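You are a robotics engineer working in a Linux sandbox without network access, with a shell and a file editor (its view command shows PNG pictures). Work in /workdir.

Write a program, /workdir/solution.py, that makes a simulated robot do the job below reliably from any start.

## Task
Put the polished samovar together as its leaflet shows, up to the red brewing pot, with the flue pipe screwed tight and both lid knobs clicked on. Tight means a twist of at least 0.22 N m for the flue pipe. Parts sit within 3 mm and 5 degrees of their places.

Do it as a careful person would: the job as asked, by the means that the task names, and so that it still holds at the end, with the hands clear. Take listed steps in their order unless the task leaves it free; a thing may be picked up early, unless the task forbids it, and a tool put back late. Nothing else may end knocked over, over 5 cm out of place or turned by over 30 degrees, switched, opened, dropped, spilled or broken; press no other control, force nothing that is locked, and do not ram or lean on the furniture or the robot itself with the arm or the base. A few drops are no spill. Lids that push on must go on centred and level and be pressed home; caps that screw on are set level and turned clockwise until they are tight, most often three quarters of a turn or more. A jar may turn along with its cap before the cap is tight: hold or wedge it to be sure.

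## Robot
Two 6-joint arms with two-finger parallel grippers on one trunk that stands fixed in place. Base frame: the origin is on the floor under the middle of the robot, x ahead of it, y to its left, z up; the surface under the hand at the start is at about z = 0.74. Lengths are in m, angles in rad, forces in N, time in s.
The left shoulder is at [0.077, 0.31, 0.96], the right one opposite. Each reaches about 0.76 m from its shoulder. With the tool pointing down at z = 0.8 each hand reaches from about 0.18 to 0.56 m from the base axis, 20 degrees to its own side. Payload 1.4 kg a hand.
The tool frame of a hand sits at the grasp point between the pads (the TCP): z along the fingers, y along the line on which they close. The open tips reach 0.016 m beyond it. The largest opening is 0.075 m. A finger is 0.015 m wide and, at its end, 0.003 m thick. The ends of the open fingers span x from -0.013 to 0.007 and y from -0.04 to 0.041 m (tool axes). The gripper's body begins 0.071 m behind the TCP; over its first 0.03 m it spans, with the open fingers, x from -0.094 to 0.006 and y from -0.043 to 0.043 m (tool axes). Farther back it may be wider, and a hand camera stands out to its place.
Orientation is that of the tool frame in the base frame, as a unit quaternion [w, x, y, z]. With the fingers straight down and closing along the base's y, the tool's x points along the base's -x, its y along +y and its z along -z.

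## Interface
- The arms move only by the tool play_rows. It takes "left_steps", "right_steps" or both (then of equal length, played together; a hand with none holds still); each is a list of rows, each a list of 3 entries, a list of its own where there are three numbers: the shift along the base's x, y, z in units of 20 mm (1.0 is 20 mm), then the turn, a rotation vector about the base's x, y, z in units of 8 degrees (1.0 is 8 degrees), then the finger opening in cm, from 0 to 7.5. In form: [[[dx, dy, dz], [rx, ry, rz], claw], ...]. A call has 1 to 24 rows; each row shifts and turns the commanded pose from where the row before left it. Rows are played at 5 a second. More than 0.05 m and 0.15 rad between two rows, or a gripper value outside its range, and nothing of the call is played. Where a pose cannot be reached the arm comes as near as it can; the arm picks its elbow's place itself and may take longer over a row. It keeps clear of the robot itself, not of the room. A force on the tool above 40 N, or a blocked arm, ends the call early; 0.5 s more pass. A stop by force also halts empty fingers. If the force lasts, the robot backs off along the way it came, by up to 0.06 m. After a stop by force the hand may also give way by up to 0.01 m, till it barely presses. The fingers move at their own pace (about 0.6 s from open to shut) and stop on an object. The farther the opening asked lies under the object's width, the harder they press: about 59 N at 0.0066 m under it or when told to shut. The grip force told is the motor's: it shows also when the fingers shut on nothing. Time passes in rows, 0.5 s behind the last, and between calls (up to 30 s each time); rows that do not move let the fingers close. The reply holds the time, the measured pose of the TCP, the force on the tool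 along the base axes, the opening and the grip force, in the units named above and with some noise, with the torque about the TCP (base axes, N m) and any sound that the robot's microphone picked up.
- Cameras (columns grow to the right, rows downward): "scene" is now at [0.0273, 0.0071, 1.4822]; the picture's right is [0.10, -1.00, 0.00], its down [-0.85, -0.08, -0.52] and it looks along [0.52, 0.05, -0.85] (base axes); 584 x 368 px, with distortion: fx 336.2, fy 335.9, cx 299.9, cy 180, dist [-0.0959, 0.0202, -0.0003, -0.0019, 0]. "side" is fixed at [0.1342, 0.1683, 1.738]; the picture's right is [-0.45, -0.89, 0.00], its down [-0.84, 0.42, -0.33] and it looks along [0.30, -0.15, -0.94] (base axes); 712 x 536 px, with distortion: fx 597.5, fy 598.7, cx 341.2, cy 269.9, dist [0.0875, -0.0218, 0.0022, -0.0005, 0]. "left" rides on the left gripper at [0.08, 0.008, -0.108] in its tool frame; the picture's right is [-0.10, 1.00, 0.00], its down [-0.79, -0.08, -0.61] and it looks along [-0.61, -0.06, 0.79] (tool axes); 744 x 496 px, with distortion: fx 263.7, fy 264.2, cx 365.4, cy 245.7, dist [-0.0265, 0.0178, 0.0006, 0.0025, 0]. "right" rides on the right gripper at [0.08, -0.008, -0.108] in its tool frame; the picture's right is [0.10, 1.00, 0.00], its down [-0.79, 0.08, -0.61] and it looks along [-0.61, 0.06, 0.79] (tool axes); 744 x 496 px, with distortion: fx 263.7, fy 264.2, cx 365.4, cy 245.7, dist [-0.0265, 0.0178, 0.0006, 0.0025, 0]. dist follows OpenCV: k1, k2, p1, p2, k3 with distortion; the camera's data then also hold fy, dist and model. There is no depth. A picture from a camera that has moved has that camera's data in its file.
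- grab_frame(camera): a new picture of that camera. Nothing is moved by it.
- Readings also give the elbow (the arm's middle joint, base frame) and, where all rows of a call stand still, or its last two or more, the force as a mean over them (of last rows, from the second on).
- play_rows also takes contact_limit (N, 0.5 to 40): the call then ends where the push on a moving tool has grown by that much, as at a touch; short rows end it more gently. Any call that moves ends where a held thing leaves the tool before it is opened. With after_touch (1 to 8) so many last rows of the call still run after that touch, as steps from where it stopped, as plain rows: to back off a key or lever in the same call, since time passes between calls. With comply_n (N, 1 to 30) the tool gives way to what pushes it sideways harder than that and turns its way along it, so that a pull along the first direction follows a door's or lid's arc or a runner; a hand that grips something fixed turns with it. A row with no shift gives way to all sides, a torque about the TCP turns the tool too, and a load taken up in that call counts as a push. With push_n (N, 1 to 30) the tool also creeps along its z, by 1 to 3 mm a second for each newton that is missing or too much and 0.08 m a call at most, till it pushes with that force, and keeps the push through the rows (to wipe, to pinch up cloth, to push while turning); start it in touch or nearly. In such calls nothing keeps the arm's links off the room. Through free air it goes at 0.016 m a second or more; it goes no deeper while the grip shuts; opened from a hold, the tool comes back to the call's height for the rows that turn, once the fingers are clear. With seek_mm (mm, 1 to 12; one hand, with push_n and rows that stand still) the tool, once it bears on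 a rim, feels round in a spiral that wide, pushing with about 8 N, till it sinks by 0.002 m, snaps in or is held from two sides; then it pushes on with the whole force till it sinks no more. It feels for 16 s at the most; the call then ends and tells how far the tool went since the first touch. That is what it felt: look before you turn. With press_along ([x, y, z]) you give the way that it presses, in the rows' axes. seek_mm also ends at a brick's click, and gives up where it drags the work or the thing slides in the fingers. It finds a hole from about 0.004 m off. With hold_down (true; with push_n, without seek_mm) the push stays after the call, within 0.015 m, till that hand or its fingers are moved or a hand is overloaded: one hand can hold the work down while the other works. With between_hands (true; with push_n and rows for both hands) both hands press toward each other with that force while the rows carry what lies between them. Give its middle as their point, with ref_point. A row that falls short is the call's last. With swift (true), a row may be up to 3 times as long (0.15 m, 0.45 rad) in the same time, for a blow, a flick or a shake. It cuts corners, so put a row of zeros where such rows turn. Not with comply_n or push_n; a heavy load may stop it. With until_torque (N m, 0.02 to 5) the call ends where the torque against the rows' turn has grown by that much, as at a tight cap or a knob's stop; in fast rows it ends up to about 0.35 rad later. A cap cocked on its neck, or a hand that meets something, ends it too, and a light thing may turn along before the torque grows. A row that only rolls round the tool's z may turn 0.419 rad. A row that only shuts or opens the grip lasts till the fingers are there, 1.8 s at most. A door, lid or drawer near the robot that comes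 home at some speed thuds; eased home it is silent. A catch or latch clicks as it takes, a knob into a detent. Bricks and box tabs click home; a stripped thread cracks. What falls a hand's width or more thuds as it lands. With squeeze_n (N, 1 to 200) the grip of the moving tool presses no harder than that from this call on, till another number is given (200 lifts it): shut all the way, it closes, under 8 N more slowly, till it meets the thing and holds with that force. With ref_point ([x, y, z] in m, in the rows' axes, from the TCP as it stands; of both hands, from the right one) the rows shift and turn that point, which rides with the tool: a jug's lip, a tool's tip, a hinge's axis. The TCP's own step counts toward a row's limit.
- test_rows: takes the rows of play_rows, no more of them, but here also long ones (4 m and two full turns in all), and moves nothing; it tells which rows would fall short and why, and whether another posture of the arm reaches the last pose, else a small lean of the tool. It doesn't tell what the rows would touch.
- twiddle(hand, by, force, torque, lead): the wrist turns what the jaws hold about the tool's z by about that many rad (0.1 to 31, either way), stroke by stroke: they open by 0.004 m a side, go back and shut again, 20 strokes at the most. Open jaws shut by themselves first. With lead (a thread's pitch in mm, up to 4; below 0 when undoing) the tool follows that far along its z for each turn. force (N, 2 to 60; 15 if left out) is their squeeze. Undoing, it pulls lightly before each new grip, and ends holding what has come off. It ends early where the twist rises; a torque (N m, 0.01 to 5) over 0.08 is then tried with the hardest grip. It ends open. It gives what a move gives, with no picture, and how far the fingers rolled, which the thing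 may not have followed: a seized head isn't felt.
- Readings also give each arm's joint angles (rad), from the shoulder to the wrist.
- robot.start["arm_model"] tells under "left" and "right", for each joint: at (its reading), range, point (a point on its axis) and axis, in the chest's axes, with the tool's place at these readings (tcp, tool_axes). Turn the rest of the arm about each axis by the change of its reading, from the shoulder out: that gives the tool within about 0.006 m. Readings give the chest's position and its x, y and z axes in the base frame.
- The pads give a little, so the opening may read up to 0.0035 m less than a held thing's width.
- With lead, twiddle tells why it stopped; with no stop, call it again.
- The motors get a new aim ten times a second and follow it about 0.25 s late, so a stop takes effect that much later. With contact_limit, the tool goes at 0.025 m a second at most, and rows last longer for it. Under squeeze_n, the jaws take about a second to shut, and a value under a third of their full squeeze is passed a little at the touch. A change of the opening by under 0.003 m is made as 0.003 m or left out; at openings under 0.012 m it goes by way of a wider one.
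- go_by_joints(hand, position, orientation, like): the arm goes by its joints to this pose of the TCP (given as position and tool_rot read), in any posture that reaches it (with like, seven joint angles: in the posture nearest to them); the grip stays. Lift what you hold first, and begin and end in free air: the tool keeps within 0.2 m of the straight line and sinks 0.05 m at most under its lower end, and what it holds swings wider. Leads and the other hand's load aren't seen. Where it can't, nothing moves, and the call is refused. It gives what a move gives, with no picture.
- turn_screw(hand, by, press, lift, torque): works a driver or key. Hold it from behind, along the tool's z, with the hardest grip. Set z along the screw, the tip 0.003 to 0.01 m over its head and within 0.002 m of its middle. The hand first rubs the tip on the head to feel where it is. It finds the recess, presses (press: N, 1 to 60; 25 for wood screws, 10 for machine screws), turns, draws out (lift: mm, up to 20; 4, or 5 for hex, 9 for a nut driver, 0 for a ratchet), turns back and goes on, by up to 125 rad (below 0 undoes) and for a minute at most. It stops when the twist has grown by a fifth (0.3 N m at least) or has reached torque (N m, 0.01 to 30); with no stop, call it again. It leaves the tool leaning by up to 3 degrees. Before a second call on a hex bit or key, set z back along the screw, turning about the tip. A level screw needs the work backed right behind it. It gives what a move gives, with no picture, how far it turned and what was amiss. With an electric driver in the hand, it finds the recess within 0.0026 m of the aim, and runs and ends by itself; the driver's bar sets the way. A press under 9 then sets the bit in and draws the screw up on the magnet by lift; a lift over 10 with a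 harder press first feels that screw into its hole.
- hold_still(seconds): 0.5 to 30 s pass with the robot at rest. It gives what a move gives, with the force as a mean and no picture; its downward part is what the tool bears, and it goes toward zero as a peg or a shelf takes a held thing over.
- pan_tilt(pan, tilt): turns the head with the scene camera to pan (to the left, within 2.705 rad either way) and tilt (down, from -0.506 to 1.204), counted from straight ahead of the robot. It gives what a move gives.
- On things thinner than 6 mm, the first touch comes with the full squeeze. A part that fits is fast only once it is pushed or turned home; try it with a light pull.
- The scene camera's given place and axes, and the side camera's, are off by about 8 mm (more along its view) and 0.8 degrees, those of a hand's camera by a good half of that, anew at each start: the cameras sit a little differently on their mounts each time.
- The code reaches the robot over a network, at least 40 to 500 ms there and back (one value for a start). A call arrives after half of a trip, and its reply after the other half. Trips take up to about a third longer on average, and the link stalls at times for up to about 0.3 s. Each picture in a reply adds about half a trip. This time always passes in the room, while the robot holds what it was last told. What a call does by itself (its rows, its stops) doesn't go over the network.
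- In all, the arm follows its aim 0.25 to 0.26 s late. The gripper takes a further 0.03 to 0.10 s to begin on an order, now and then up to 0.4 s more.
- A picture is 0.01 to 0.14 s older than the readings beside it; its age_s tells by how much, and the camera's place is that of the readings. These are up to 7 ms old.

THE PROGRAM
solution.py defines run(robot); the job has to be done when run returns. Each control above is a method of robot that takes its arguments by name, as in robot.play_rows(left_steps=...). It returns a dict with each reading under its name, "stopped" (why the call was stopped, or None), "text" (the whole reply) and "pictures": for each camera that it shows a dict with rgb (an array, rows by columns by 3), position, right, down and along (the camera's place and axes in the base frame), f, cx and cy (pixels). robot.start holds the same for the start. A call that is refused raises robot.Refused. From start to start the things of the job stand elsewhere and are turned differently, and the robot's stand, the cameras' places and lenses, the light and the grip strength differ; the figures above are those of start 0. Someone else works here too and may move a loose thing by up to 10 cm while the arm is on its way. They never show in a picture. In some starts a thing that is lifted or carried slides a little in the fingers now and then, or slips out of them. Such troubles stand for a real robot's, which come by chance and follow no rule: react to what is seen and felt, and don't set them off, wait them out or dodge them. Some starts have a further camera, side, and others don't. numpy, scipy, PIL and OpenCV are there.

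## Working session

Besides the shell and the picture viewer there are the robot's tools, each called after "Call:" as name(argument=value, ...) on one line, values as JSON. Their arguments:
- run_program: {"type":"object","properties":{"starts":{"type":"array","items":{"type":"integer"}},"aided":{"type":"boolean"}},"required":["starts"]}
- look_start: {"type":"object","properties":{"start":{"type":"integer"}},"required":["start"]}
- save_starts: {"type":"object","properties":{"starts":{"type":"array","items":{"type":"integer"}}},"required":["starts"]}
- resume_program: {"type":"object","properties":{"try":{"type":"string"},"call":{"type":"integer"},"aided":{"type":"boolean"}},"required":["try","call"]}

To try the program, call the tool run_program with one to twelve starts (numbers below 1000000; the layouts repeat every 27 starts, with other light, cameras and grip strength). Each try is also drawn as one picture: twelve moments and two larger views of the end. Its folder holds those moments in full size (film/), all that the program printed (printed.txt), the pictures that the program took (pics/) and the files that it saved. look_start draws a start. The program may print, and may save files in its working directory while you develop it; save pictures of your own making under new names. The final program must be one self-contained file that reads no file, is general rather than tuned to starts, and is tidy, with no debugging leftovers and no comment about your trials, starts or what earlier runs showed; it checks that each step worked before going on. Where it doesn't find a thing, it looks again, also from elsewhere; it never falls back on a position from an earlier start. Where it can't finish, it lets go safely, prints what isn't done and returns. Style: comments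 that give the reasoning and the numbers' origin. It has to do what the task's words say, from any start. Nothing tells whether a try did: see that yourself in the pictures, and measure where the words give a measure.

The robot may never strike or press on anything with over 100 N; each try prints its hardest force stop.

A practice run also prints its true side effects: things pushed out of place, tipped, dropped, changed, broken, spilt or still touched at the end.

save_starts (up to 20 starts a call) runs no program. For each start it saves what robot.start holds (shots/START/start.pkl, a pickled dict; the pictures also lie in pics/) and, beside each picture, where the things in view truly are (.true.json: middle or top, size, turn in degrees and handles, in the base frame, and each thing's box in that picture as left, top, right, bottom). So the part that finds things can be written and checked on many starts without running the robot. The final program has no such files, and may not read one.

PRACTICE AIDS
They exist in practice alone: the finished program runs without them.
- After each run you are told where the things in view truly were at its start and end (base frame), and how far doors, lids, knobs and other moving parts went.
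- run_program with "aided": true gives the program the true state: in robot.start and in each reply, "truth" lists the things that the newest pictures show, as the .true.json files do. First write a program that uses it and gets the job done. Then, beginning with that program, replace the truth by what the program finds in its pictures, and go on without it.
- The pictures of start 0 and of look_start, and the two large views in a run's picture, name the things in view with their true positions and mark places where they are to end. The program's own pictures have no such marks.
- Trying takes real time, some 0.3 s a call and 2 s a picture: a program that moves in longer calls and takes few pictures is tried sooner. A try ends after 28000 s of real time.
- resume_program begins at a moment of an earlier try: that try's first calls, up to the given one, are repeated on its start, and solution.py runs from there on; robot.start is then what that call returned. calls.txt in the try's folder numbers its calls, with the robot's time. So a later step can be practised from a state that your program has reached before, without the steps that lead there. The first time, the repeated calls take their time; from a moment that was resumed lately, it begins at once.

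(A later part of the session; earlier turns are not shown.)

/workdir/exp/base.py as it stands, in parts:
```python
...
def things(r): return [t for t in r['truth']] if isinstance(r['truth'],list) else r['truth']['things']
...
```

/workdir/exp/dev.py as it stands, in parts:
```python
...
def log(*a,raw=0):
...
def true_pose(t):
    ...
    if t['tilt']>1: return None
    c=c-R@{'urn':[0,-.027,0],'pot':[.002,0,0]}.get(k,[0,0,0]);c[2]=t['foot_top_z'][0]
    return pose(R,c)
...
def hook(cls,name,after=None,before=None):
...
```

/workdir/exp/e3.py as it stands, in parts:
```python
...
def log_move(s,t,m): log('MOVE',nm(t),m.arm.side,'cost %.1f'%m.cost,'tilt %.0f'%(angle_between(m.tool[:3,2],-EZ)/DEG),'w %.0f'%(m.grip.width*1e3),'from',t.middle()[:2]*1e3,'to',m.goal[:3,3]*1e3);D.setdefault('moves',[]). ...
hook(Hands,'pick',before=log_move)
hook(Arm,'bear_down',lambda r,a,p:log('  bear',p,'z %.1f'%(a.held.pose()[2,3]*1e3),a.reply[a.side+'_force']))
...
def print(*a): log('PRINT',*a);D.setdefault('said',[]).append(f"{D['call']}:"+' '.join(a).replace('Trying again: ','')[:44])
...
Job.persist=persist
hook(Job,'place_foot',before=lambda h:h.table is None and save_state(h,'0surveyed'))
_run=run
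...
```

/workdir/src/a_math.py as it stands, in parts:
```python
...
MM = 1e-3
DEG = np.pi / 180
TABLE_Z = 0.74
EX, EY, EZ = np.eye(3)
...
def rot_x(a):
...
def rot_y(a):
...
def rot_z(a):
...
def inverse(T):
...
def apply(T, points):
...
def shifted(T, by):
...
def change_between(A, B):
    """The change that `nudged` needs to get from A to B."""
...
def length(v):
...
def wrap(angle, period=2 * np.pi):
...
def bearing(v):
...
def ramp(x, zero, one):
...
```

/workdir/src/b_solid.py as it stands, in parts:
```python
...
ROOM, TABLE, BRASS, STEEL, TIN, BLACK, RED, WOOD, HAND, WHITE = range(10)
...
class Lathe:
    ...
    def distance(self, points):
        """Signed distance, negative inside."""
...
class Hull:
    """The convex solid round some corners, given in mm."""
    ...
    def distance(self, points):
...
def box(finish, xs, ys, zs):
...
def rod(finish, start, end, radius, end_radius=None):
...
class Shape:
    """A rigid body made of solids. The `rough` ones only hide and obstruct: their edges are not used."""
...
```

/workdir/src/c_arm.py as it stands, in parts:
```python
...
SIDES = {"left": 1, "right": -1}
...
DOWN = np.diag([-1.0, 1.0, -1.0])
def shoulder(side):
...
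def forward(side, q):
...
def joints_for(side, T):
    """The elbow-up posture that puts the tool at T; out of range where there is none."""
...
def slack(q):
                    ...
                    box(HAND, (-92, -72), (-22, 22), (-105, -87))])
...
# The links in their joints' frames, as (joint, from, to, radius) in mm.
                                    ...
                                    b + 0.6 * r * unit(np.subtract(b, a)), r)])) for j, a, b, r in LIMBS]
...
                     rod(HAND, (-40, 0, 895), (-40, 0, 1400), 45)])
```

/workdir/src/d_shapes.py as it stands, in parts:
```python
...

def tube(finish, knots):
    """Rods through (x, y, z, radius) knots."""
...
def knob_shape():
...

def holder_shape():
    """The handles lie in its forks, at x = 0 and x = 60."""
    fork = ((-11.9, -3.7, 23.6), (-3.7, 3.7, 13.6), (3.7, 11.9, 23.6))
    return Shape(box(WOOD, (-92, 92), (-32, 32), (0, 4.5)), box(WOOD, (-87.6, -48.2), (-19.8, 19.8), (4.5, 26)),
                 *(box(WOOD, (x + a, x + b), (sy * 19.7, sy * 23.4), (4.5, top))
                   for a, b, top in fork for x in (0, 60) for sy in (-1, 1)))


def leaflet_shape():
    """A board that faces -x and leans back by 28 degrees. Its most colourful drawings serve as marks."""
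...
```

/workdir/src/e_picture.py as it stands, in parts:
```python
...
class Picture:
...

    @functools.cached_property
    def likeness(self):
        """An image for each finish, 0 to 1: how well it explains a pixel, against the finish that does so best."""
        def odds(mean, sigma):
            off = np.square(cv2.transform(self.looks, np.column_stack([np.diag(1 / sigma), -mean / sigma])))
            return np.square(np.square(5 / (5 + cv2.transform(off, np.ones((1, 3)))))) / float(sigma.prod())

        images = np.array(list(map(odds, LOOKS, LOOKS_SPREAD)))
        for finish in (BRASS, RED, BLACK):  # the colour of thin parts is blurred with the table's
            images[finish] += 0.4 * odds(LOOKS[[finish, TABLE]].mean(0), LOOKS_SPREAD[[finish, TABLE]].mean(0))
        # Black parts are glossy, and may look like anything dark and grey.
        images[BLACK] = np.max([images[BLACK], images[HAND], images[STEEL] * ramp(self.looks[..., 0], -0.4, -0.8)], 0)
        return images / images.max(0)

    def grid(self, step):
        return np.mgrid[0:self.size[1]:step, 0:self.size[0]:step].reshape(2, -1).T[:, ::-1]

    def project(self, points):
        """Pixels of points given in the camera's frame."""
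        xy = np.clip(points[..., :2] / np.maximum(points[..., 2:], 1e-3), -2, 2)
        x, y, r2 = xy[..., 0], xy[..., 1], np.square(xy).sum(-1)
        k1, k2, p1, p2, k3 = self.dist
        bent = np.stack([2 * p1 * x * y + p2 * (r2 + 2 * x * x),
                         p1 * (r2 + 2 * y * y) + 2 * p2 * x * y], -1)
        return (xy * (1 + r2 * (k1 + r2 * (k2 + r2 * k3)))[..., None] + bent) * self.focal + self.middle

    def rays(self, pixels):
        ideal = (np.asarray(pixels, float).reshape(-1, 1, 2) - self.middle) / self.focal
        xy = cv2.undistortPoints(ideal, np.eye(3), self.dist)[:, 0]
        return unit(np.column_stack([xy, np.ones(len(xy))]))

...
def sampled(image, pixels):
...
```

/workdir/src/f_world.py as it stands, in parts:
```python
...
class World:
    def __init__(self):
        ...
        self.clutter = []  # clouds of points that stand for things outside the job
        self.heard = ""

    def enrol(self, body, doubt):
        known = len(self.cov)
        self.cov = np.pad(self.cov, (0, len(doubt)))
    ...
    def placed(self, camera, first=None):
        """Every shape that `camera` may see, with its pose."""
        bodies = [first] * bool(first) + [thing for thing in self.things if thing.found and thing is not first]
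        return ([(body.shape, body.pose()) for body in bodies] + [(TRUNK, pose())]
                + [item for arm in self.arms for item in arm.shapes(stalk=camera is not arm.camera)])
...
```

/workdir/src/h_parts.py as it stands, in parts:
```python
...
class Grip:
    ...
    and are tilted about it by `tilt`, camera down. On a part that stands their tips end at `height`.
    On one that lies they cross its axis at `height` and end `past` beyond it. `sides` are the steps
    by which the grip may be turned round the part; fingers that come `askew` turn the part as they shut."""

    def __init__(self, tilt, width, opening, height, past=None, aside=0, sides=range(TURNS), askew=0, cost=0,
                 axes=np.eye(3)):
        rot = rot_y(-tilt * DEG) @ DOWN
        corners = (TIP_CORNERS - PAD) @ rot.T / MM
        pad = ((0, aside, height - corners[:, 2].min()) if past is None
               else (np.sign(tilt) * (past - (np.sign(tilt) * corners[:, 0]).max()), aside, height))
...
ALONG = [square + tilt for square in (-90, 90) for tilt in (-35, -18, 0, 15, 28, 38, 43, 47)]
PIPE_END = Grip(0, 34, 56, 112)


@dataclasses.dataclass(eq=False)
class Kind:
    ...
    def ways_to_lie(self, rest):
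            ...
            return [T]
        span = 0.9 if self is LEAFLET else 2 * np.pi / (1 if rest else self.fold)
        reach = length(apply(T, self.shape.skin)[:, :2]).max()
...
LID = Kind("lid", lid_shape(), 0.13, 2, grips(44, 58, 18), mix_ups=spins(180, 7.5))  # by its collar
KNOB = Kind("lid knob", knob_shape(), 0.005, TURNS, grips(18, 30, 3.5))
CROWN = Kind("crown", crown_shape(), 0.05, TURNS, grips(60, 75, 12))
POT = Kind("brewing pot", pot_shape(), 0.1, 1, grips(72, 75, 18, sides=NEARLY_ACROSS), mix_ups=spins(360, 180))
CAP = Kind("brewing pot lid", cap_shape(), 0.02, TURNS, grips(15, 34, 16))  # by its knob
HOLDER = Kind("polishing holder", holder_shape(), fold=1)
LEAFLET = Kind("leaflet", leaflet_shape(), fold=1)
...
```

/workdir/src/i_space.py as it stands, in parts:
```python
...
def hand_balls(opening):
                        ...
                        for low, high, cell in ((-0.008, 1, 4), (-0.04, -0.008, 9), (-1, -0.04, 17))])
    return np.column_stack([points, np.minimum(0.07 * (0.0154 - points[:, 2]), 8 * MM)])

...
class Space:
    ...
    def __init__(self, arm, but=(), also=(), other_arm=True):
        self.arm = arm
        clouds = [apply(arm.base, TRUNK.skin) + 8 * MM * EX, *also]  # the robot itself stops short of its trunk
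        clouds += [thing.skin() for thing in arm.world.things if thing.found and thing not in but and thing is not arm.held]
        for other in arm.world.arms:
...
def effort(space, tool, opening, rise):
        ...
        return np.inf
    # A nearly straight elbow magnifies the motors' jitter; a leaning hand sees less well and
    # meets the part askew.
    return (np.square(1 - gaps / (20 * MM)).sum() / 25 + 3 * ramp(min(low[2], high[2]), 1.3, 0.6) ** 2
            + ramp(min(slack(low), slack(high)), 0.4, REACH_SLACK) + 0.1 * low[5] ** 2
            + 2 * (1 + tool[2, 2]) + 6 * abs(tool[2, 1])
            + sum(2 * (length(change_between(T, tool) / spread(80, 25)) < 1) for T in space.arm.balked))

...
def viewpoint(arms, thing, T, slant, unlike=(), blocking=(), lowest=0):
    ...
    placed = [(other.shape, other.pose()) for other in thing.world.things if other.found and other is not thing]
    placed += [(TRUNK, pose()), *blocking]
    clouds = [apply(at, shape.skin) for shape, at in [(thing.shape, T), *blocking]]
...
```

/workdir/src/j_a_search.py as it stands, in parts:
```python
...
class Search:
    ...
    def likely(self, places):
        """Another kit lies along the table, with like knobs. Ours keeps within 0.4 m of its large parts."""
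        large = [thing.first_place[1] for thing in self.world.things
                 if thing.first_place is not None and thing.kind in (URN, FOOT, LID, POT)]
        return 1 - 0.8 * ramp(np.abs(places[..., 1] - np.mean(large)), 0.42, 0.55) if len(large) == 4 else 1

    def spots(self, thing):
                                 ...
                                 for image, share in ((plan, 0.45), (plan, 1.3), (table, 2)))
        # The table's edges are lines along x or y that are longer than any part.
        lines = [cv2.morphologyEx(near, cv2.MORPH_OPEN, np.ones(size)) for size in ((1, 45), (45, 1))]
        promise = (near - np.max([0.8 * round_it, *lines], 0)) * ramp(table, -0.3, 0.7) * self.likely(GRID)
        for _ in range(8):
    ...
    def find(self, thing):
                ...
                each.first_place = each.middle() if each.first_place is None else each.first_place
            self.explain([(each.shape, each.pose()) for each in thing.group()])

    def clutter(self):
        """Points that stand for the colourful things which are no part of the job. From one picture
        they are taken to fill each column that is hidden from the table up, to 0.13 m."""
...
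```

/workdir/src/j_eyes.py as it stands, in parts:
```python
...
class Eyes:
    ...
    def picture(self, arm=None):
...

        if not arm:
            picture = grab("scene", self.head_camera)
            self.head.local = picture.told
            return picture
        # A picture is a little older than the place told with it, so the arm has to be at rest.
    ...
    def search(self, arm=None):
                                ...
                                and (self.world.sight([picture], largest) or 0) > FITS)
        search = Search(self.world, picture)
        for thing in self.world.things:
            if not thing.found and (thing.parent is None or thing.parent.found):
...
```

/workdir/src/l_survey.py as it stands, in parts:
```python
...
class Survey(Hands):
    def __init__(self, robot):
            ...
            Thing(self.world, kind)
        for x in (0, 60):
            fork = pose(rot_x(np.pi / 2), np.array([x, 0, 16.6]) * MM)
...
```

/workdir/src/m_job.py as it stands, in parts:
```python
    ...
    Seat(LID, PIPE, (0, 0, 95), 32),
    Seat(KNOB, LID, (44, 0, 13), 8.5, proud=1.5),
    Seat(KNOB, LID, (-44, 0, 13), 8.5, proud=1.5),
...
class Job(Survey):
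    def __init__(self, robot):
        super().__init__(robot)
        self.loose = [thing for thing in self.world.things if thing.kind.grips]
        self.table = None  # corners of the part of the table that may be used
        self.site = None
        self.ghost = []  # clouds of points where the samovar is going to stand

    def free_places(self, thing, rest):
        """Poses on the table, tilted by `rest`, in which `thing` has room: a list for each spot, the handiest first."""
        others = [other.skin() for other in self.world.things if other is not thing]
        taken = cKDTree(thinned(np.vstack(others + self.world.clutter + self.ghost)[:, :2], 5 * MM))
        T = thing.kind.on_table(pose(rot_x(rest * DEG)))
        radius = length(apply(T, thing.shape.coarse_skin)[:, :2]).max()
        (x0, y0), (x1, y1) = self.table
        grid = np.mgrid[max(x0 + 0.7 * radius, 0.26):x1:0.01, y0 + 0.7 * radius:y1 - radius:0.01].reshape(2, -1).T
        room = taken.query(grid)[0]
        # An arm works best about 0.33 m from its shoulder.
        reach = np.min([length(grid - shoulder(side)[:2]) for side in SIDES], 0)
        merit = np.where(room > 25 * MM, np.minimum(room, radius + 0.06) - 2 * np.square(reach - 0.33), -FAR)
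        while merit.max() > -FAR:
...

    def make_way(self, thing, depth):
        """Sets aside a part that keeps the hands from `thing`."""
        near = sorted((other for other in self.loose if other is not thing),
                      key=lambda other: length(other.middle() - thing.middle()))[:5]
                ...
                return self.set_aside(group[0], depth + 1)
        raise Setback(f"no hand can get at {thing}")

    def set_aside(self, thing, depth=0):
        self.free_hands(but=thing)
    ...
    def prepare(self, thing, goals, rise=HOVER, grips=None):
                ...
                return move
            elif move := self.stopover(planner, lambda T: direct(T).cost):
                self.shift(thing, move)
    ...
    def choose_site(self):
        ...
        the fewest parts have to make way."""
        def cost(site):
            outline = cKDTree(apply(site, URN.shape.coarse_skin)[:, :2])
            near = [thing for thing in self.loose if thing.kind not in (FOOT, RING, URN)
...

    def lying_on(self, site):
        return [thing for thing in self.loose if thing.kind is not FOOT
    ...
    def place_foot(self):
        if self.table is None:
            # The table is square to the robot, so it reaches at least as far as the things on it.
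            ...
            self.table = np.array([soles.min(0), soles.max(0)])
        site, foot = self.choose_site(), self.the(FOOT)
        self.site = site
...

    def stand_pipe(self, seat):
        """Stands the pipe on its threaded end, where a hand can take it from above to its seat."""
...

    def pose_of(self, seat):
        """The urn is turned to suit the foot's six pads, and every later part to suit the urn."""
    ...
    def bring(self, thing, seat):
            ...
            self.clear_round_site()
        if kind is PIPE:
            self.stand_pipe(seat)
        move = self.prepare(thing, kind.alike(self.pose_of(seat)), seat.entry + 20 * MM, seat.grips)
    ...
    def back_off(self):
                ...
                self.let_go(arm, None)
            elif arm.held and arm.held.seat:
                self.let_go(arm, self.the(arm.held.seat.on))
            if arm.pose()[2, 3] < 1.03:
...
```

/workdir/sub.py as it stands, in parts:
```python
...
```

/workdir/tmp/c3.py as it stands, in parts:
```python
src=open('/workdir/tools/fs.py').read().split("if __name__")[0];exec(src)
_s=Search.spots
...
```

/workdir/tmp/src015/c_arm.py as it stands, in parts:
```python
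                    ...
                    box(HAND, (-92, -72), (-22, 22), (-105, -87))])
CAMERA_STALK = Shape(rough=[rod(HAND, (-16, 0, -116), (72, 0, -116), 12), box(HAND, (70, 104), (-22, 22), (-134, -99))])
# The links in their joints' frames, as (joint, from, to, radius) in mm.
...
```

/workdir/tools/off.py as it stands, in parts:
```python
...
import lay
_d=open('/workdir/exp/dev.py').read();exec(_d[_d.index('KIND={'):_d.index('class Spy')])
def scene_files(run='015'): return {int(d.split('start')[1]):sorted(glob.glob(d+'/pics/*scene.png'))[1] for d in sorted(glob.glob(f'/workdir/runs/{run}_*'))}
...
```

View /workdir/tmp/a.png

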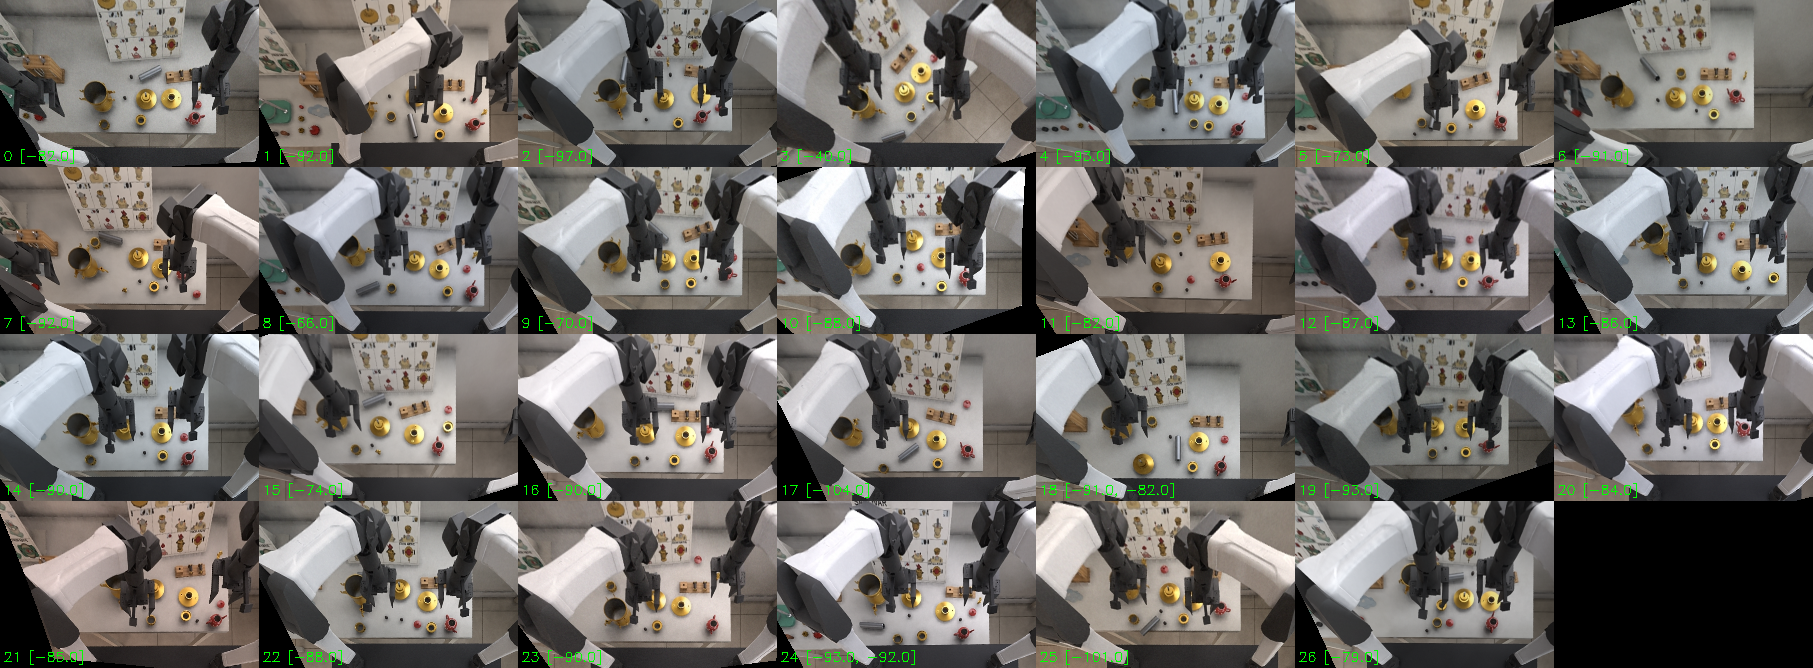

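```bash
cd /workdir && export OMP_NUM_THREADS=1 && python - <<'E'
from sub import *
sub('c','''CAMERA_STALK = Shape(rough=[rod(HAND, (-16, 0, -116), (72, 0, -116), 12), box(HAND, (70, 104), (-22, 22), (-134, -99))])''',
'''CAMERA_STALK = Shape(rough=[rod(HAND, (-16, 0, -116), (72, 0, -116), 12), Hull(HAND, [
    (x, y, z) for x, z in ((96.6, -95.2), (63.4, -120.8), (110.6, -113.4), (77.4, -139)) for y in (-22, 22)])])''')
sub('c','''TRUNK = Shape(rough=[box(HAND, (-80, 166), (-415, 415), (740, 895)), rod(HAND, (-40, 0, 895), (-40, 0, 1400), 45)])''',
'''TRUNK = Shape(rough=[box(HAND, (-80, 166), (-415, 415), (845, 895)), box(HAND, (-80, 125), (-415, 415), (740, 845)),
                     rod(HAND, (-40, 0, 895), (-40, 0, 1400), 45)])''')
E
python tools/mk.py exp/dev.py exp/e3.py && python - <<'E'
exec(open('/workdir/tools/st.py').read())
op=.028
P=np.vstack([PALM.skin,CAMERA_STALK.skin]+[s.skin+g*op/2*EY for g,s in FINGERS.items()]);far=P[:,2]<-.02
res=[]
for lean in (0,-10,10,-15,15,-20,20,-25,25):
  best=[]
  for yaw in range(-180,180,15):
    for tilt in (-35,-30,-15,0,12,24,34):
      R=rot_z(yaw*DEG)@rot_x(lean*DEG)@rot_y(-tilt*DEG)@DOWN
      T=pose(R,[.182,-.006,.751]-R@PAD);Q=apply(T,P);T[2,3]+=.7435-Q[~far,2].min();Q=apply(T,P)
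      c=min(TRUNK.distance(Q,.05).min(),Q[far,2].min()-.74+.008)
      for side in SIDES:
        s=slack(joints_for(side,T))
        if s>.07: best.append((round(c*1e3),side[0],yaw,tilt,round(float(s),2)))
  print(lean,sorted(best)[::-1][:5])
E
ls runs/021_start2/film | head -20
```

```text
0 [(-3, 'r', 45, -35, 0.12), (-3, 'r', 30, -35, 0.22), (-3, 'r', 15, -35, 0.36), (-3, 'r', 0, -35, 0.53), (-3, 'r', -15, -35, 0.59)]
-10 [(7, 'r', -60, -35, 0.23), (3, 'r', -45, -35, 0.44), (3, 'l', -45, -35, 0.12), (1, 'r', -30, -35, 0.54), (1, 'r', -60, -30, 0.2)]
10 [(6, 'r', 60, -35, 0.07), (6, 'l', 60, -35, 0.19), (3, 'r', 45, -35, 0.16), (3, 'l', 45, -35, 0.48), (1, 'r', 60, -30, 0.21)]
-15 [(10, 'r', -45, -35, 0.46), (10, 'l', -45, -35, 0.13), (9, 'r', -60, -35, 0.24), (7, 'r', -60, -30, 0.21), (7, 'l', -60, -30, 0.15)]
15 [(10, 'r', 45, -35, 0.17), (10, 'l', 45, -35, 0.5), (9, 'l', 60, -35, 0.2), (6, 'r', 60, -30, 0.2), (6, 'l', 60, -30, 0.18)]
-20 [(11, 'r', -45, -30, 0.48), (11, 'l', -45, -30, 0.28), (10, 'r', -60, -30, 0.23), (10, 'l', -60, -30, 0.14), (8, 'r', -30, -35, 0.53)]
20 [(11, 'r', 45, -30, 0.31), (11, 'l', 45, -30, 0.47), (9, 'r', 60, -30, 0.18), (9, 'l', 60, -30, 0.19), (8, 'r', 45, -35, 0.17)]
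-25 [(15, 'r', -45, -30, 0.49), (15, 'r', -60, -30, 0.24), (15, 'l', -45, -30, 0.28), (15, 'l', -60, -30, 0.11), (9, 'r', -60, -15, 0.17)]
25 [(15, 'r', 60, -30, 0.16), (15, 'r', 45, -30, 0.31), (15, 'l', 60, -30, 0.21), (15, 'l', 45, -30, 0.47), (8, 'r', 60, -15, 0.55)]
00_0s.png
01_46s.png
02_93s.png
03_154s.png
04_218s.png
05_302s.png
06_424s.png
07_583s.png
08_761s.png
09_941s.png
10_1101s.png
11_1213s.png
```

```bash
cd /workdir && export OMP_NUM_THREADS=1 && python - <<'E'
exec(open('/workdir/tools/st.py').read())
rows=[]
for s in range(40):
    d=pickle.load(open(f'/workdir/shots/{s}/start.pkl','rb'))
    for c,data in d['pictures'].items():
        if c not in('scene','side'): continue
        p=Picture(data);G=np.moveaxis(np.mgrid[-.25:.25:.01,.12:.21:.001],0,-1)
        px=p.project(apply(inverse(p.told),np.dstack([G[...,1],G[...,0],np.full(G.shape[:2],.89)])))
        g=sampled(p.plain[...,0],px);ok=p.holds(px).all(1)&(g[:,:10].mean(1)<.4)&(g[:,-10:].mean(1)>.45)
        if ok.sum()<10: continue
        x=np.median(.1205+.001*np.diff(cv2.GaussianBlur(g[ok],(7,1),0),axis=1).argmax(1));e=p.told[:3,3]
        rows.append((c=='side',(x-e[0])/(e[2]-.89),x,e[0],e[2]))
R=np.array(rows);np.set_printoptions(precision=3)
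print(R[R[:,0]==0].mean(0),R[R[:,0]==0].std(0));S=R[R[:,0]==1];print(S[np.argsort(S[:,1])][:,1:3].T)
E
```

```text
[0.    0.24  0.165 0.023 1.48 ] [0.    0.026 0.015 0.004 0.003]
[[-0.907 -0.527 -0.485 -0.453 -0.426 -0.416 -0.383 -0.342 -0.147 -0.144 -0.142 -0.138 -0.119 -0.089 -0.077 -0.07  -0.065 -0.059 -0.055 -0.015 -0.01   0.031  0.043  0.055  0.07   0.166  0.253]
 [ 0.149  0.2    0.204  0.195  0.199  0.204  0.205  0.202  0.182  0.175  0.189  0.176  0.169  0.161  0.181  0.163  0.166  0.161  0.173  0.161  0.161  0.161  0.163  0.163  0.173  0.152  0.181]]
```

```bash
cd /workdir && export OMP_NUM_THREADS=1 && python - <<'E'
from sub import *
sub('c','''box(HAND, (-80, 166), (-415, 415), (845, 895)), box(HAND, (-80, 125), (-415, 415), (740, 845)),''','''box(HAND, (-80, 165), (-415, 415), (805, 892)), box(HAND, (-80, 125), (-415, 415), (740, 805)),''')
E
python tools/mk.py exp/dev.py exp/e3.py && python - <<'E'
exec(open('/workdir/tools/st.py').read())
op=.028
P=np.vstack([CAMERA_STALK.skin,PALM.skin]+[s.skin+g*op/2*EY for g,s in FINGERS.items()]);far=P[:,2]<-.02;n=len(CAMERA_STALK.skin)
for lean in (0,10,15,20,25,30):
  best=[]
  for yaw in range(-90,100,15):
    for tilt in (-37,-33,-28,-20,-10,0):
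      R=rot_z(yaw*DEG)@rot_x(lean*DEG)@rot_y(-tilt*DEG)@DOWN
      T=pose(R,[.182,-.006,.751]-R@PAD+rot_z(yaw*DEG)@EX*.005*(tilt<-15));Q=apply(T,P);T[2,3]+=.7435-Q[~far,2].min();Q=apply(T,P)
      d=np.min([TRUNK.distance(Q+h*way_in(T),.05) for h in (0,.015,.03)],0);tb=Q[far,2].min()-.74
      for side in SIDES:
        s=min(slack(joints_for(side,shifted(T,h*way_in(T)))) for h in (0,.04))
        if s>.07 and tb>.004: best.append((round(d.min()*1e3),round(d[n:].min()*1e3),round(tb*1e3),side[0],yaw,tilt,round(float(s),2)))
  print(lean,sorted(best)[::-1][:4])
E
```

```text
0 [(0, 18, 12, 'r', 0, -33, 0.45), (0, 18, 12, 'l', 0, -33, 0.43), (0, 14, 12, 'r', 15, -33, 0.29), (0, 14, 12, 'r', -15, -33, 0.54)]
10 [(4, 9, 8, 'r', 45, -33, 0.11), (4, 9, 8, 'l', 45, -33, 0.44), (3, 12, 8, 'r', 30, -33, 0.24), (3, 12, 8, 'l', 30, -33, 0.55)]
15 [(10, 10, 6, 'r', 45, -33, 0.12), (10, 10, 6, 'l', 45, -33, 0.48), (8, 8, 6, 'l', 60, -33, 0.21), (6, 12, 6, 'r', 30, -33, 0.27)]
20 [(12, 12, 13, 'r', 45, -28, 0.25), (12, 12, 13, 'l', 45, -28, 0.47), (11, 11, 13, 'r', 60, -28, 0.12), (11, 11, 13, 'l', 60, -28, 0.2)]
25 [(12, 12, 11, 'r', 60, -28, 0.09), (12, 12, 11, 'r', 45, -28, 0.25), (12, 12, 11, 'l', 60, -28, 0.22), (12, 12, 11, 'l', 45, -28, 0.46)]
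30 [(14, 14, 8, 'r', 45, -28, 0.24), (14, 14, 8, 'l', 60, -28, 0.24), (14, 14, 8, 'l', 45, -28, 0.34), (13, 14, 19, 'r', 45, -20, 0.44)]
```

```bash
cd /workdir && export OMP_NUM_THREADS=1 && python - <<'E'
exec(open('/workdir/tools/st.py').read())
sys.path.insert(0,'/workdir/tools');import lay
for s in (2,4,5,6,7,8,11,12,14):
    h=state(21,s,'12');L,R=h.arms;cap=h.the(CAP);u=[t for t in lay.full(s) if t['name']=='brewing pot lid'][0]
    P=[.165,0,.85]
    print(s,L.local[:6]/U,R.local[:6]/U,'plate',(apply(L.base,P)-P)*1e3,(apply(R.base,P)-P)*1e3,'cap',(cap.middle()-u['centre'])[:2]*1e3)
E
```

```text
2 [-5.4 -0.1  1.4 -0.1 -1.  -0.4] [-2.5  0.7 -2.   0.2 -1.2 -0. ] plate [-5.8 -1.1  3.9] [-0.1  1.   1.2] cap [-1.5 -4.6]
4 [11.2  1.6 -3.6  0.2 -1.1  0.3] [ 1.3  6.7 -2.7 -0.1 -1.1  0.3] plate [15.1  2.6 -2.6] [ 2.1  7.  -1. ] cap [0.6 8.9]
5 [-13.    8.2   1.3   0.2  -0.8   0.4] [-0.6 -0.2 -2.4 -0.1 -1.2 -0.2] plate [-9.6  9.4  1.5] [ 2.7 -0.8 -0.8] cap [-3.7  3.6]
6 [-4.8  1.2  2.4 -0.1 -1.4  0. ] [-3.1 -0.9 -0.7 -0.2 -1.  -0.1] plate [-2.2  1.1  5.4] [-0.8 -1.5 -0.1] cap [ 9.4 -1.9]
7 [ 4.1  7.7 -0.5 -0.1 -1.  -0.2] [11.5  4.8 -0.8 -0.2 -1.1 -0.2] plate [4.8 7.1 1.9] [14.4  4.1  0.1] cap [5.9 4.2]
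8 [12.   1.8 -1.3 -0.1 -1.5 -0.1] [16.1  1.8 -3.7 -0.2 -1.  -0.2] plate [14.4  1.4  2.2] [18.9  1.2 -2.6] cap [-2.8 -6.8]
11 [ 0.7  0.7 -0.7  0.  -1.4 -0.2] [-15.5  -0.4   0.4  -0.4  -1.3  -0.3] plate [2.4 0.4 1.7] [-11.6  -1.7   0.6] cap [-52.  463.2]
12 [ 6.5  4.4  0.3  0.2 -0.9  0.1] [10.6  1.2 -1.3 -0.  -1.5 -0.3] plate [8.6 4.9 1.1] [14.9  0.6  1.4] cap [-2.2 -4.4]
14 [-12.    6.3   1.9   0.3  -0.2  -0. ] [ 1.9 -0.5 -1.  -0.2 -0.5 -0.1] plate [-11.6   7.    0.6] [ 3.7 -1.1 -0.9] cap [ 5.6 -0.2]
```

```bash
cd /workdir && export OMP_NUM_THREADS=1 && cp -r src tmp/src024 && python - <<'E'
from sub import *
S='/workdir/src/j_a_search.py';Y='/workdir/src/j_eyes.py'
# trunk as a body that the head camera places
sub('f','''        self.heard = ""
''','''        self.heard = ""
        self.heading = 0.0  # of the table, which may stand askew to the robot
        self.trunk = Body(self, None, pose(), spread((8, 8, 1), (0.1, 0.1, 0.7)), TRUNK)
''')
sub('f','''        bodies = [first] * bool(first) + [thing for thing in self.things if thing.found and thing is not first]
        return ([(body.shape, body.pose()) for body in bodies] + [(TRUNK, pose())]''','''        bodies = [first, self.trunk] + [thing for thing in self.things if thing.found]
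        return ([(body.shape, body.pose()) for body in dict.fromkeys(bodies) if body]''')
sub('c','''TRUNK = Shape(rough=[box(HAND, (-80, 165), (-415, 415), (805, 892)), box(HAND, (-80, 125), (-415, 415), (740, 805)),
                     rod(HAND, (-40, 0, 895), (-40, 0, 1400), 45)])''','''TRUNK = Shape(box(HAND, (-80, 165), (-415, 415), (805, 890)),
              rough=[box(HAND, (-80, 125), (-400, 400), (740, 805)), rod(HAND, (-40, 0, 890), (-40, 0, 1400), 45)])''')
sub(Y,'''        search = Search(self.world, picture)
''','''        if not arm:
            self.world.sight([picture], self.world.trunk)
        search = Search(self.world, picture)
''')
sub('i','''        clouds = [apply(arm.base, TRUNK.skin) + 8 * MM * EX, *also]  # the robot itself stops short of its trunk
''','''        clouds = [apply(arm.world.trunk.pose(), TRUNK.skin), *also]
''')
sub('i','''0.07 * (0.0154 - points[:, 2]), 8 * MM)''','''0.07 * (0.0154 - points[:, 2]), 6 * MM)''')
sub('i','''    placed += [(TRUNK, pose()), *blocking]''','''    placed += [(TRUNK, thing.world.trunk.pose()), *blocking]''')
sub('i','''    # A nearly straight elbow magnifies the motors' jitter; a leaning hand sees less well and
    # meets the part askew.
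    return (''','''    # The robot may refuse to go within 10 mm of its trunk, and it judges that by the motors' readings.
    by_trunk = TRUNK.distance(apply(forward(space.arm.side, low), PALM.coarse_skin), 20 * MM).min()
    # A nearly straight elbow magnifies the motors' jitter; a leaning hand sees less well and
    # meets the part askew.
    return (''')
sub('i','''            + 2 * (1 + tool[2, 2]) + 6 * abs(tool[2, 1])
''','''            + 2 * (1 + tool[2, 2]) + 6 * abs(tool[2, 1]) + 12 * ramp(by_trunk, 20 * MM, 0)
''')
# table heading
sub('h','''span = 0.9 if self is LEAFLET''','''span = 2.4 if self is LEAFLET''')
sub(S,'''        large = [thing.first_place[1] for thing in self.world.things
                 if thing.first_place is not None and thing.kind in (URN, FOOT, LID, POT)]
        return 1 - 0.8 * ramp(np.abs(places[..., 1] - np.mean(large)), 0.42, 0.55) if len(large) == 4 else 1
''','''        large = [thing.first_place[:2] for thing in self.world.things
                 if thing.first_place is not None and thing.kind in (URN, FOOT, LID, POT)]
        along = rot_z(self.world.heading)[:2, 1]
        return 1 - 0.8 * ramp(np.abs((places - np.mean(large, 0)) @ along), 0.42, 0.55) if len(large) == 4 else 1

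    def room_heading(self, roughly):
        """The direction that most lines of the table, the walls and the floor share, or are square to.
        Level lines keep their direction in a plan view, whatever their height."""
        plan = self.plan_view(self.picture.plain[..., 0], TABLE_Z)
        slopes = np.array(np.gradient(cv2.GaussianBlur(plan, (0, 0), 1.5)))[:, cv2.erode(plan, np.ones((15, 15))) > 0]
        headings = roughly + np.arange(-35, 35, 0.5) * DEG
        votes = [np.minimum(length(slopes.T), 0.02) @ np.exp(-np.square(wrap(bearing(slopes) - heading, np.pi / 2) / (2 * DEG)))
                 for heading in headings]
        return headings[np.argmax(votes)]
''')
sub(S,'''        # The table's edges are lines along x or y that are longer than any part.
        lines = [cv2.morphologyEx(near, cv2.MORPH_OPEN, np.ones(size)) for size in ((1, 45), (45, 1))]
''','''        # The table's edges are lines that are longer than any part.
        offsets = np.mgrid[-22:23, -22:23].T @ rot_z(self.world.heading)[:2, :2]
        lines = [cv2.morphologyEx(near, cv2.MORPH_OPEN, (np.abs(offset) <= 0.5).astype(np.uint8)) for offset in offsets.T]
''')
sub(S,'''            self.explain([(each.shape, each.pose()) for each in thing.group()])
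''','''            self.explain([(each.shape, each.pose()) for each in thing.group()])
            if thing.kind is LEAFLET:
                self.world.heading = self.room_heading(bearing(thing.pose()[:, 0]))
''')
sub('m','''        self.table = None  # corners of the part of the table that may be used
        self.site = None
        self.ghost = []  # clouds of points where the samovar is going to stand
''','''        self.site = None
        self.ghost = []  # clouds of points where the samovar is going to stand

    @functools.cached_property
    def table(self):
        """Its axes, and two corners in them: it reaches at least as far as the things that were found on it."""
        axes, soles = rot_z(self.world.heading)[:2, :2], np.vstack([thing.skin() for thing in self.world.things])
        soles = soles[soles[:, 2] < TABLE_Z + 18 * MM, :2] @ axes
        return axes, soles.min(0), soles.max(0)

    def on_table(self, margin, nearest):
        """Spots that are `margin` inside the table's edges, and at least `nearest` ahead of the robot."""
        (axes, low, high), spots = self.table, GRID.reshape(-1, 2)
        return spots[(np.minimum(spots @ axes - low, high - spots @ axes).min(1) > margin) & (spots[:, 0] >= nearest)]
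''')
sub('m','''        (x0, y0), (x1, y1) = self.table
        grid = np.mgrid[max(x0 + 0.7 * radius, 0.26):x1:0.01, y0 + 0.7 * radius:y1 - radius:0.01].reshape(2, -1).T
''','''        grid = self.on_table(max(0.7 * radius, 25 * MM), 0.26)
''')
between('m','''        def cost(site):
            outline''','''    def lying_on''','''        def in_the_way(site):
            outline = cKDTree(apply(site, URN.shape.coarse_skin)[:, :2])
            near = [thing for thing in self.loose if thing.kind not in (FOOT, RING, URN)
                    and outline.query(thing.middle()[:2])[0] < 40 * MM]
            return len({*near, *self.lying_on(site)})

        def nearer_shoulder(point):
            return min(map(shoulder, SIDES), key=lambda each: length(point - each))[:2]

        # The foot's pads lie 46 mm from its middle. To screw the pipe, a hand has to point straight
        # down at z = 0.93, which it can up to 0.42 m from its shoulder.
        spots = self.on_table(56 * MM, 0.32)
        reach = length(spots - nearer_shoulder(self.the(PIPE).middle() + 0.1 * EY))
        costs = np.square((spots - [0.34, 0.03]) / [0.06, 0.07]).sum(1) + 300 * np.maximum(reach - 0.4, 0)
        facing = nearer_shoulder(self.the(HOLDER).middle())
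        sites = [(costs[k], pose(rot_z(bearing(facing - spots[k]) + np.pi / 2), (*spots[k], TABLE_Z))) for k in costs.argsort()[:450:3]]
        return min(sites, key=lambda site: site[0] + in_the_way(site[1]))[1]

''')
between('m','''        if self.table is None:''','''        site, foot = self''','')
# holder
between('d','''def holder_shape''','''def leaflet_shape''','''def holder_shape():
    """Its block is at x = 0, and the handles lie in its forks."""
    fork = ((-11.9, -3.7, 23.6), (-3.7, 3.7, 13.6), (3.7, 11.9, 23.6))
    return Shape(box(WOOD, (-24, 160), (-32, 32), (0, 4.5)), box(WOOD, (-19.7, 19.7), (-19.8, 19.8), (4.5, 26)),
                 *(box(WOOD, (x + a, x + b), (sy * 19.7, sy * 23.4), (4.5, top))
                   for a, b, top in fork for x in FORKS for sy in (-1, 1)))


''')
sub('d','''def tube(finish''','''FORKS = (68, 128)  # along the polishing holder


def tube(finish''')
sub('l','for x in (0, 60):','for x in FORKS:')
sub('h','''HOLDER = Kind("polishing holder", holder_shape(), fold=1)''','''HOLDER = Kind("polishing holder", holder_shape(), 0, 1, grips(39.5, 56, 11, sides=range(0, TURNS, 6)))  # is only slid''')
sub('m','if thing.kind.grips]','if thing.kind.kg]')
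sub('m','''    def make_way(self, thing, depth):
        """Sets aside a part that keeps the hands from `thing`."""
''','''    @functools.cached_property
    def holder_places(self):
        """The poses to which the holder may be slid: well within 5 cm and 30 degrees of where it was found."""
        middle = pose(at=self.the(HOLDER).middle())
        return [shifted(middle, 36 * MM * way[:3, 0]) @ pose(rot_z(turn * DEG)) @ inverse(middle) @ self.the(HOLDER).pose()
                for way in spins(360, 30) for turn in (-18, 0, 18)]

    def draw_near(self, handle):
        """Slides the holder to bring a handle on it within reach."""
        holder, planner = handle.parent, Planner(handle, but=self.world.things)

        def cost(T):
            load = [apply(T @ inverse(holder.pose()), each.skin()) for each in holder.group() if each is not handle]
            return Planner(handle, but=[holder, *self.loose], also=load).pick_cost(T @ handle.local)

        places = [T for T in self.holder_places if planner.picks(T @ handle.local)
                  and holder.shape.distance(apply(inverse(T), self.the(LEAFLET).skin()), 15 * MM).min() > 15 * MM]
        for goal in sorted(places, key=cost)[:1]:
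            for other in self.loose:
                if other.parent is not holder and holder.shape.distance(apply(inverse(goal), other.skin()), 8 * MM).min() < 8 * MM:
                    self.set_aside(other)
            move = self.prepare(holder, [goal])
            self.grasp(holder, move)
            move.arm.glide(goal @ inverse(holder.local), pace=3 * MM)
            return self.leave(move.arm)
        raise Setback(f"{handle} is out of reach")

    def make_way(self, thing, depth):
        """Sets aside a part that keeps the hands from `thing`."""
''')
sub('m','''        raise Setback(f"no hand can get at {thing}")

''','''        if thing.parent is self.the(HOLDER):
            return self.draw_near(thing)
        raise Setback(f"no hand can get at {thing}")

''')
sub('m','''            elif move := self.stopover(planner, lambda T: direct(T).cost):''','''            elif thing in self.loose and (move := self.stopover(planner, lambda T: direct(T).cost)):''')
sub('m','''            elif arm.held and arm.held.seat:
                self.let_go(arm, self.the(arm.held.seat.on))''','''            elif arm.held and (arm.held.seat or arm.held.kind is HOLDER):
                self.let_go(arm, arm.held.seat and self.the(arm.held.seat.on))''')
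# grips
sub('h','''    On one that lies they cross its axis at `height` and end `past` beyond it. `sides` are the steps
    by which the grip may be turned round the part; fingers that come `askew` turn the part as they shut."""

    def __init__(self, tilt, width, opening, height, past=None, aside=0, sides=range(TURNS), askew=0, cost=0,
                 axes=np.eye(3)):''','''    On one that lies they cross its axis at `height` and end `past` beyond it. The pads may be `aside` of the
    axis, or stay `short` of it. `sides` are the steps by which the grip may be turned round the part; fingers
    that come `askew` turn the part as they shut."""

    def __init__(self, tilt, width, opening, height, past=None, aside=0, short=0, sides=range(TURNS), askew=0, cost=0,
                 axes=np.eye(3)):''')
sub('h','''pad = ((0, aside, height''','''pad = ((-np.sign(tilt) * short, aside, height''')
sub('h','''grips(15, 34, 16))  # by its knob''','''[  # by its knob
    *grips(15, 34, 16), Grip(55, 15, 30, 18, short=3, cost=1)])''')
sub('h','''KNOB = Kind("lid knob", knob_shape(), 0.005, TURNS, grips(18, 30, 3.5))''','''KNOB = Kind("lid knob", knob_shape(), 0.005, TURNS, KNOB_SIDES + [  # it is nearly a ball, so the hand may lean sideways
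    Grip(tilt, 18, 28, 7, aside=11 * np.sin(lean * DEG), short=5, axes=rot_x(lean * DEG), cost=2)
    for tilt in (-32, -26) for lean in (-22, -15, 15, 22)])''')
sub('h','''PIPE_END = Grip(0, 34, 56, 112)
''','''PIPE_END = Grip(0, 34, 56, 112)
KNOB_SIDES = grips(18, 30, 3.5)
''')
sub('m','''8.5, proud=1.5),''','''8.5, proud=1.5, grips=KNOB_SIDES),''',0)
between('m','''    def stand_pipe''','''    def pose_of''','''    def stand_ready(self, thing, seat):
        """Stands `thing` upright where a hand can take it to its seat with the grip that this needs."""
        def ready(start=None):
            return planner.best([pick for pick in planner.picks(start) if pick.grip in seat.grips],
                                thing.kind.alike(self.pose_of(seat)), seat.entry + 20 * MM)

        for _ in range(3):
            planner = Planner(thing, seat.grips)
            if ready():
                return
            good = (poses for poses in self.free_places(thing, 0) if poses and ready(poses[0]))
            self.shift(thing, self.prepare(thing, sum(itertools.islice(good, 3), [])))
            self.examine(thing)
        raise Setback(f"{thing} does not stay upright")

''')
sub('m','''        if kind is PIPE:
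            self.stand_pipe(seat)''','''        if seat.grips:
            self.stand_ready(thing, seat)''')
sub('/workdir/exp/dev.py',"'pot':[.002,0,0]}","'pot':[.002,0,0],'holder':[.068,0,0]}")
sub('/workdir/exp/e3.py',"h.table is None and","h.site is None and")
E
python tools/mk.py exp/dev.py exp/e3.py && (python tools/fake.py "[3,23]" & python tools/fake.py "[18,0]"; wait); cat tools/fs.py
```

```text
3 cpu 25 sim 925 key:l0 foot:l0 ring:l1 crown:l0 urn:l0 pipe:l5 pipe:l2 pipe:l1 handle:l5 handle:l7 key:r4 lid:l1 knob:l1 knob:l1 crown:l0 pot:l4 cap:l4 []
18 cpu 30 sim 965 lid:l1 pipe:l0 foot:l1 ring:l1 crown:r0 knob:l9 urn:l2 pipe:l3 pipe:l1 handle:r4 handle:r4 key:l2 key:l1 lid:l1 knob:l2 knob:r2 crown:l0 pot:r2 cap:r1 []
23 cpu 23 sim 843 crown:l0 foot:l0 ring:l1 lid:l0 urn:l1 pipe:l4 pipe:l2 pipe:l1 handle:r4 handle:r4 key:r3 lid:l1 knob:l3 knob:l1 crown:l0 pot:l1 cap:r4 []
0 cpu 22 sim 769 crown:l0 foot:l0 ring:l2 urn:l0 pipe:l4 pipe:l2 pipe:l1 handle:r4 handle:r4 key:r2 lid:r1 knob:l1 knob:l1 crown:l0 pot:l1 cap:r1 []
"""Finder test on first scene pictures: fs.py "016" [starts]"""
import sys;sys.path.insert(0,'/workdir/tools')
exec(open('/workdir/tools/off.py').read())
def survey(f,start,verbose=()):
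    w=World();pic=Picture(picdata(f));pic.camera=Body(w,None,pic.told,spread((8,8,14),.8))
    for kind in (LEAFLET, LID, FOOT, URN, POT, HOLDER, CROWN, RING, PIPE, CAP, KEY, KNOB, KNOB): Thing(w,kind)
    s=Search(w,pic);truth=lay.full(start%27);out=[]
    for t in w.things:
        if nm(t) in verbose:
            for sc,ps in s.spots(t): print('   spot',nm(t),'%.2f'%sc,ps[0][:3,3]*1e3)
        m=sorted((round(x[0],2) for x in s.finds(t)),reverse=True);s.find(t)
        e=min((length((t.middle()-u['centre'])[:2]) for u in truth if KIND.get(u['name'])==nm(t)),default=0)
        out.append(f"{nm(t)[:4]}{'' if t.found and e<.055 else '!!!'} {','.join(map(str,m[:3]))}")
    print(start,' '.join(out),flush=True);return w,pic,s
if __name__=='__main__':
    for n,f in scene_files(sys.argv[1]).items():
        if len(sys.argv)<3 or n in eval(sys.argv[2]): survey(f,n,sys.argv[3:])
```

```bash
cd /workdir && export OMP_NUM_THREADS=1 && python - <<'E'
from sub import *
sub('/workdir/exp/e3.py',"hook(Hands,'pick',before=log_move)","hook(Hands,'pick',before=log_move);hook(Hands,'grasp',before=lambda s,t,m:t.kind is HOLDER and log_move(s,t,m))\nhook(Search,'room_heading',lambda r,s,a:log('HEADING %.1f leaflet %.1f'%(r/DEG,a/DEG)));hook(Survey,'find_all',lambda r,h,*a:log('TRUNK',change_between(pose(),h.world.trunk.pose())/U))")
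sub('/workdir/tools/fs.py',"    print(start,' '.join(out),flush=True)","    q=w.sight([pic],w.trunk)\n    print(start,' '.join(o for o in out if '!' in o or verbose),'head %.1f leaf %.1f'%(w.heading/DEG,bearing(w.things[0].pose()[:,0])/DEG),'trunk %.2f'%q,change_between(pose(),w.trunk.pose())/U,flush=True)")
E
python tools/mk.py exp/dev.py exp/e3.py && cat tools/off.py | head -30 && (python tools/fake.py "[3]" & python tools/fs.py 021; wait)
```

```text
"""Offline worlds from saved pictures."""
exec(open('/workdir/tools/snap.py').read().split("if __name__")[0])
import lay
_d=open('/workdir/exp/dev.py').read();exec(_d[_d.index('KIND={'):_d.index('class Spy')])
def scene_files(run='015'): return {int(d.split('start')[1]):sorted(glob.glob(d+'/pics/*scene.png'))[1] for d in sorted(glob.glob(f'/workdir/runs/{run}_*'))}
def true_world(start,data):
    w=World();pic=Picture(data);cam=Body(w,None,pic.told,spread((8,8,14),.8));pic.camera=cam
    for u in lay.full(start):
        if u['name'] in KIND:
            t=Thing(w,globals()[KIND[u['name']].upper()]);T=true_pose(u);w.reset(t,None,T,spread((.5,.5,.1),(.05,.05,.5)),pose(at=T[:3,3]));t.found=True
    q={nm(t):w.sight([pic],t) for t in sorted(w.things,key=lambda t:(t.kind is PIPE,-t.shape.radius))}
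    return w,pic,cam,q
class Still(World):
    """The world of one snapshot."""
    def __init__(s,F,doubt=spread(.7,.2)):
        super().__init__();s.cam=Body(s,None,F['cam'],doubt);s.extra=placed_of(F)[len(F['things']):];s.pic=Picture(picdata(F['file']),s.cam)
        for k,T,q,par in F['things']:
            t=Thing(s,globals()[k.upper()]);s.reset(t,None,T,spread(.5,.5));t.found=True;t.q=q;t.par=par
    def placed(s,*a): return super().placed(*a)+s.extra
3 cpu 25 sim 925 key:l0 foot:l0 ring:l1 crown:l0 urn:l0 pipe:l5 pipe:l2 pipe:l1 handle:l5 holder:l1 handle:l7 key:r4 lid:l1 knob:l1 knob:l1 crown:l0 pot:l4 cap:l4 []Traceback (most recent call last):
  File "/workdir/tools/fs.py", line 18, in <module>
    if len(sys.argv)<3 or n in eval(sys.argv[2]): survey(f,n,sys.argv[3:])
                                                  ~~~~~~^^^^^^^^^^^^^^^^^^
  File "/workdir/tools/fs.py", line 15, in survey
    print(start,' '.join(o for o in out if '!' in o or verbose),'head %.1f leaf %.1f'%(w.heading/DEG,bearing(w.things[0].pose()[:,0])/DEG),'trunk %.2f'%q,change_between(pose(),w.trunk.pose())/U,flush=True);return w,pic,s
                                                                                                                                                                                                ^
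NameError: name 'U' is not defined
```

```bash
cd /workdir && export OMP_NUM_THREADS=1 && sed -i 's#/U,flush#/spread(1,1),flush#' tools/fs.py && sed -i 's#^def survey#np.set_printoptions(precision=1,suppress=True)\ndef survey#' tools/fs.py && (python tools/fs.py 021 & python - <<'E'
import sys;sys.argv=['x'];exec(open('/workdir/tools/fs.py').read().split('if __name__')[0])
for s in (3,30): survey(glob.glob(f'/workdir/shots/{s}/pics/*scene.png')[0],s)
E
wait)
```

```text
3 leaf!!!  pot!!!  knob!!!  knob!!!  head 0.0 leaf 0.0 trunk 0.52 [-6.6  7.7 -0.2 -0.  -0.  -0.2]
0  head -0.0 leaf 4.5 trunk 0.81 [-12.9  -3.9  -0.4   0.   -0.   -0.3]
30 leaf!!!  head 0.0 leaf 0.0 trunk 0.18 [0. 0. 0. 0. 0. 0.]
10  head 0.6 leaf -0.4 trunk 0.75 [-4.2 -4.  -0.5  0.   0.  -0.3]
11  head -1.5 leaf -3.5 trunk 0.75 [-10.8   4.4  -0.1  -0.   -0.   -0.4]
12  head -0.9 leaf -7.0 trunk 0.72 [-10.6   4.3  -0.2  -0.   -0.   -0.2]
13  head -0.2 leaf -0.4 trunk 0.76 [ 0.8 -0.7 -0.5  0.   0.  -0.2]
14  head -0.0 leaf -0.4 trunk 0.75 [-3.7  0.9 -0.7 -0.   0.   0.2]
2  head 0.2 leaf -0.5 trunk 0.69 [-5.7  0.1 -0.2 -0.  -0.  -0. ]
4  head 0.9 leaf 5.2 trunk 0.73 [-6.2  9.3 -0.1 -0.  -0.   0.4]
5  head 0.3 leaf -8.2 trunk 0.74 [-8.5  4.1 -0.3 -0.  -0.   0.2]
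6  head 0.8 leaf 3.7 trunk 0.71 [-1.2  0.6 -0.1 -0.   0.   0. ]
7  head -1.2 leaf 0.9 trunk 0.77 [ 3.7  0.9 -0.9  0.   0.  -0.2]
8  head -0.4 leaf -5.6 trunk 0.77 [-6.7 -2.6 -0.5  0.  -0.  -0.3]
```

```bash
cd /workdir && export OMP_NUM_THREADS=1 && python - <<'E'
from sub import *
sub('c','(-80, 165), (-415','(-80, 161), (-415')
E
python tools/mk.py exp/dev.py exp/e3.py
```

```text
(no output)
```

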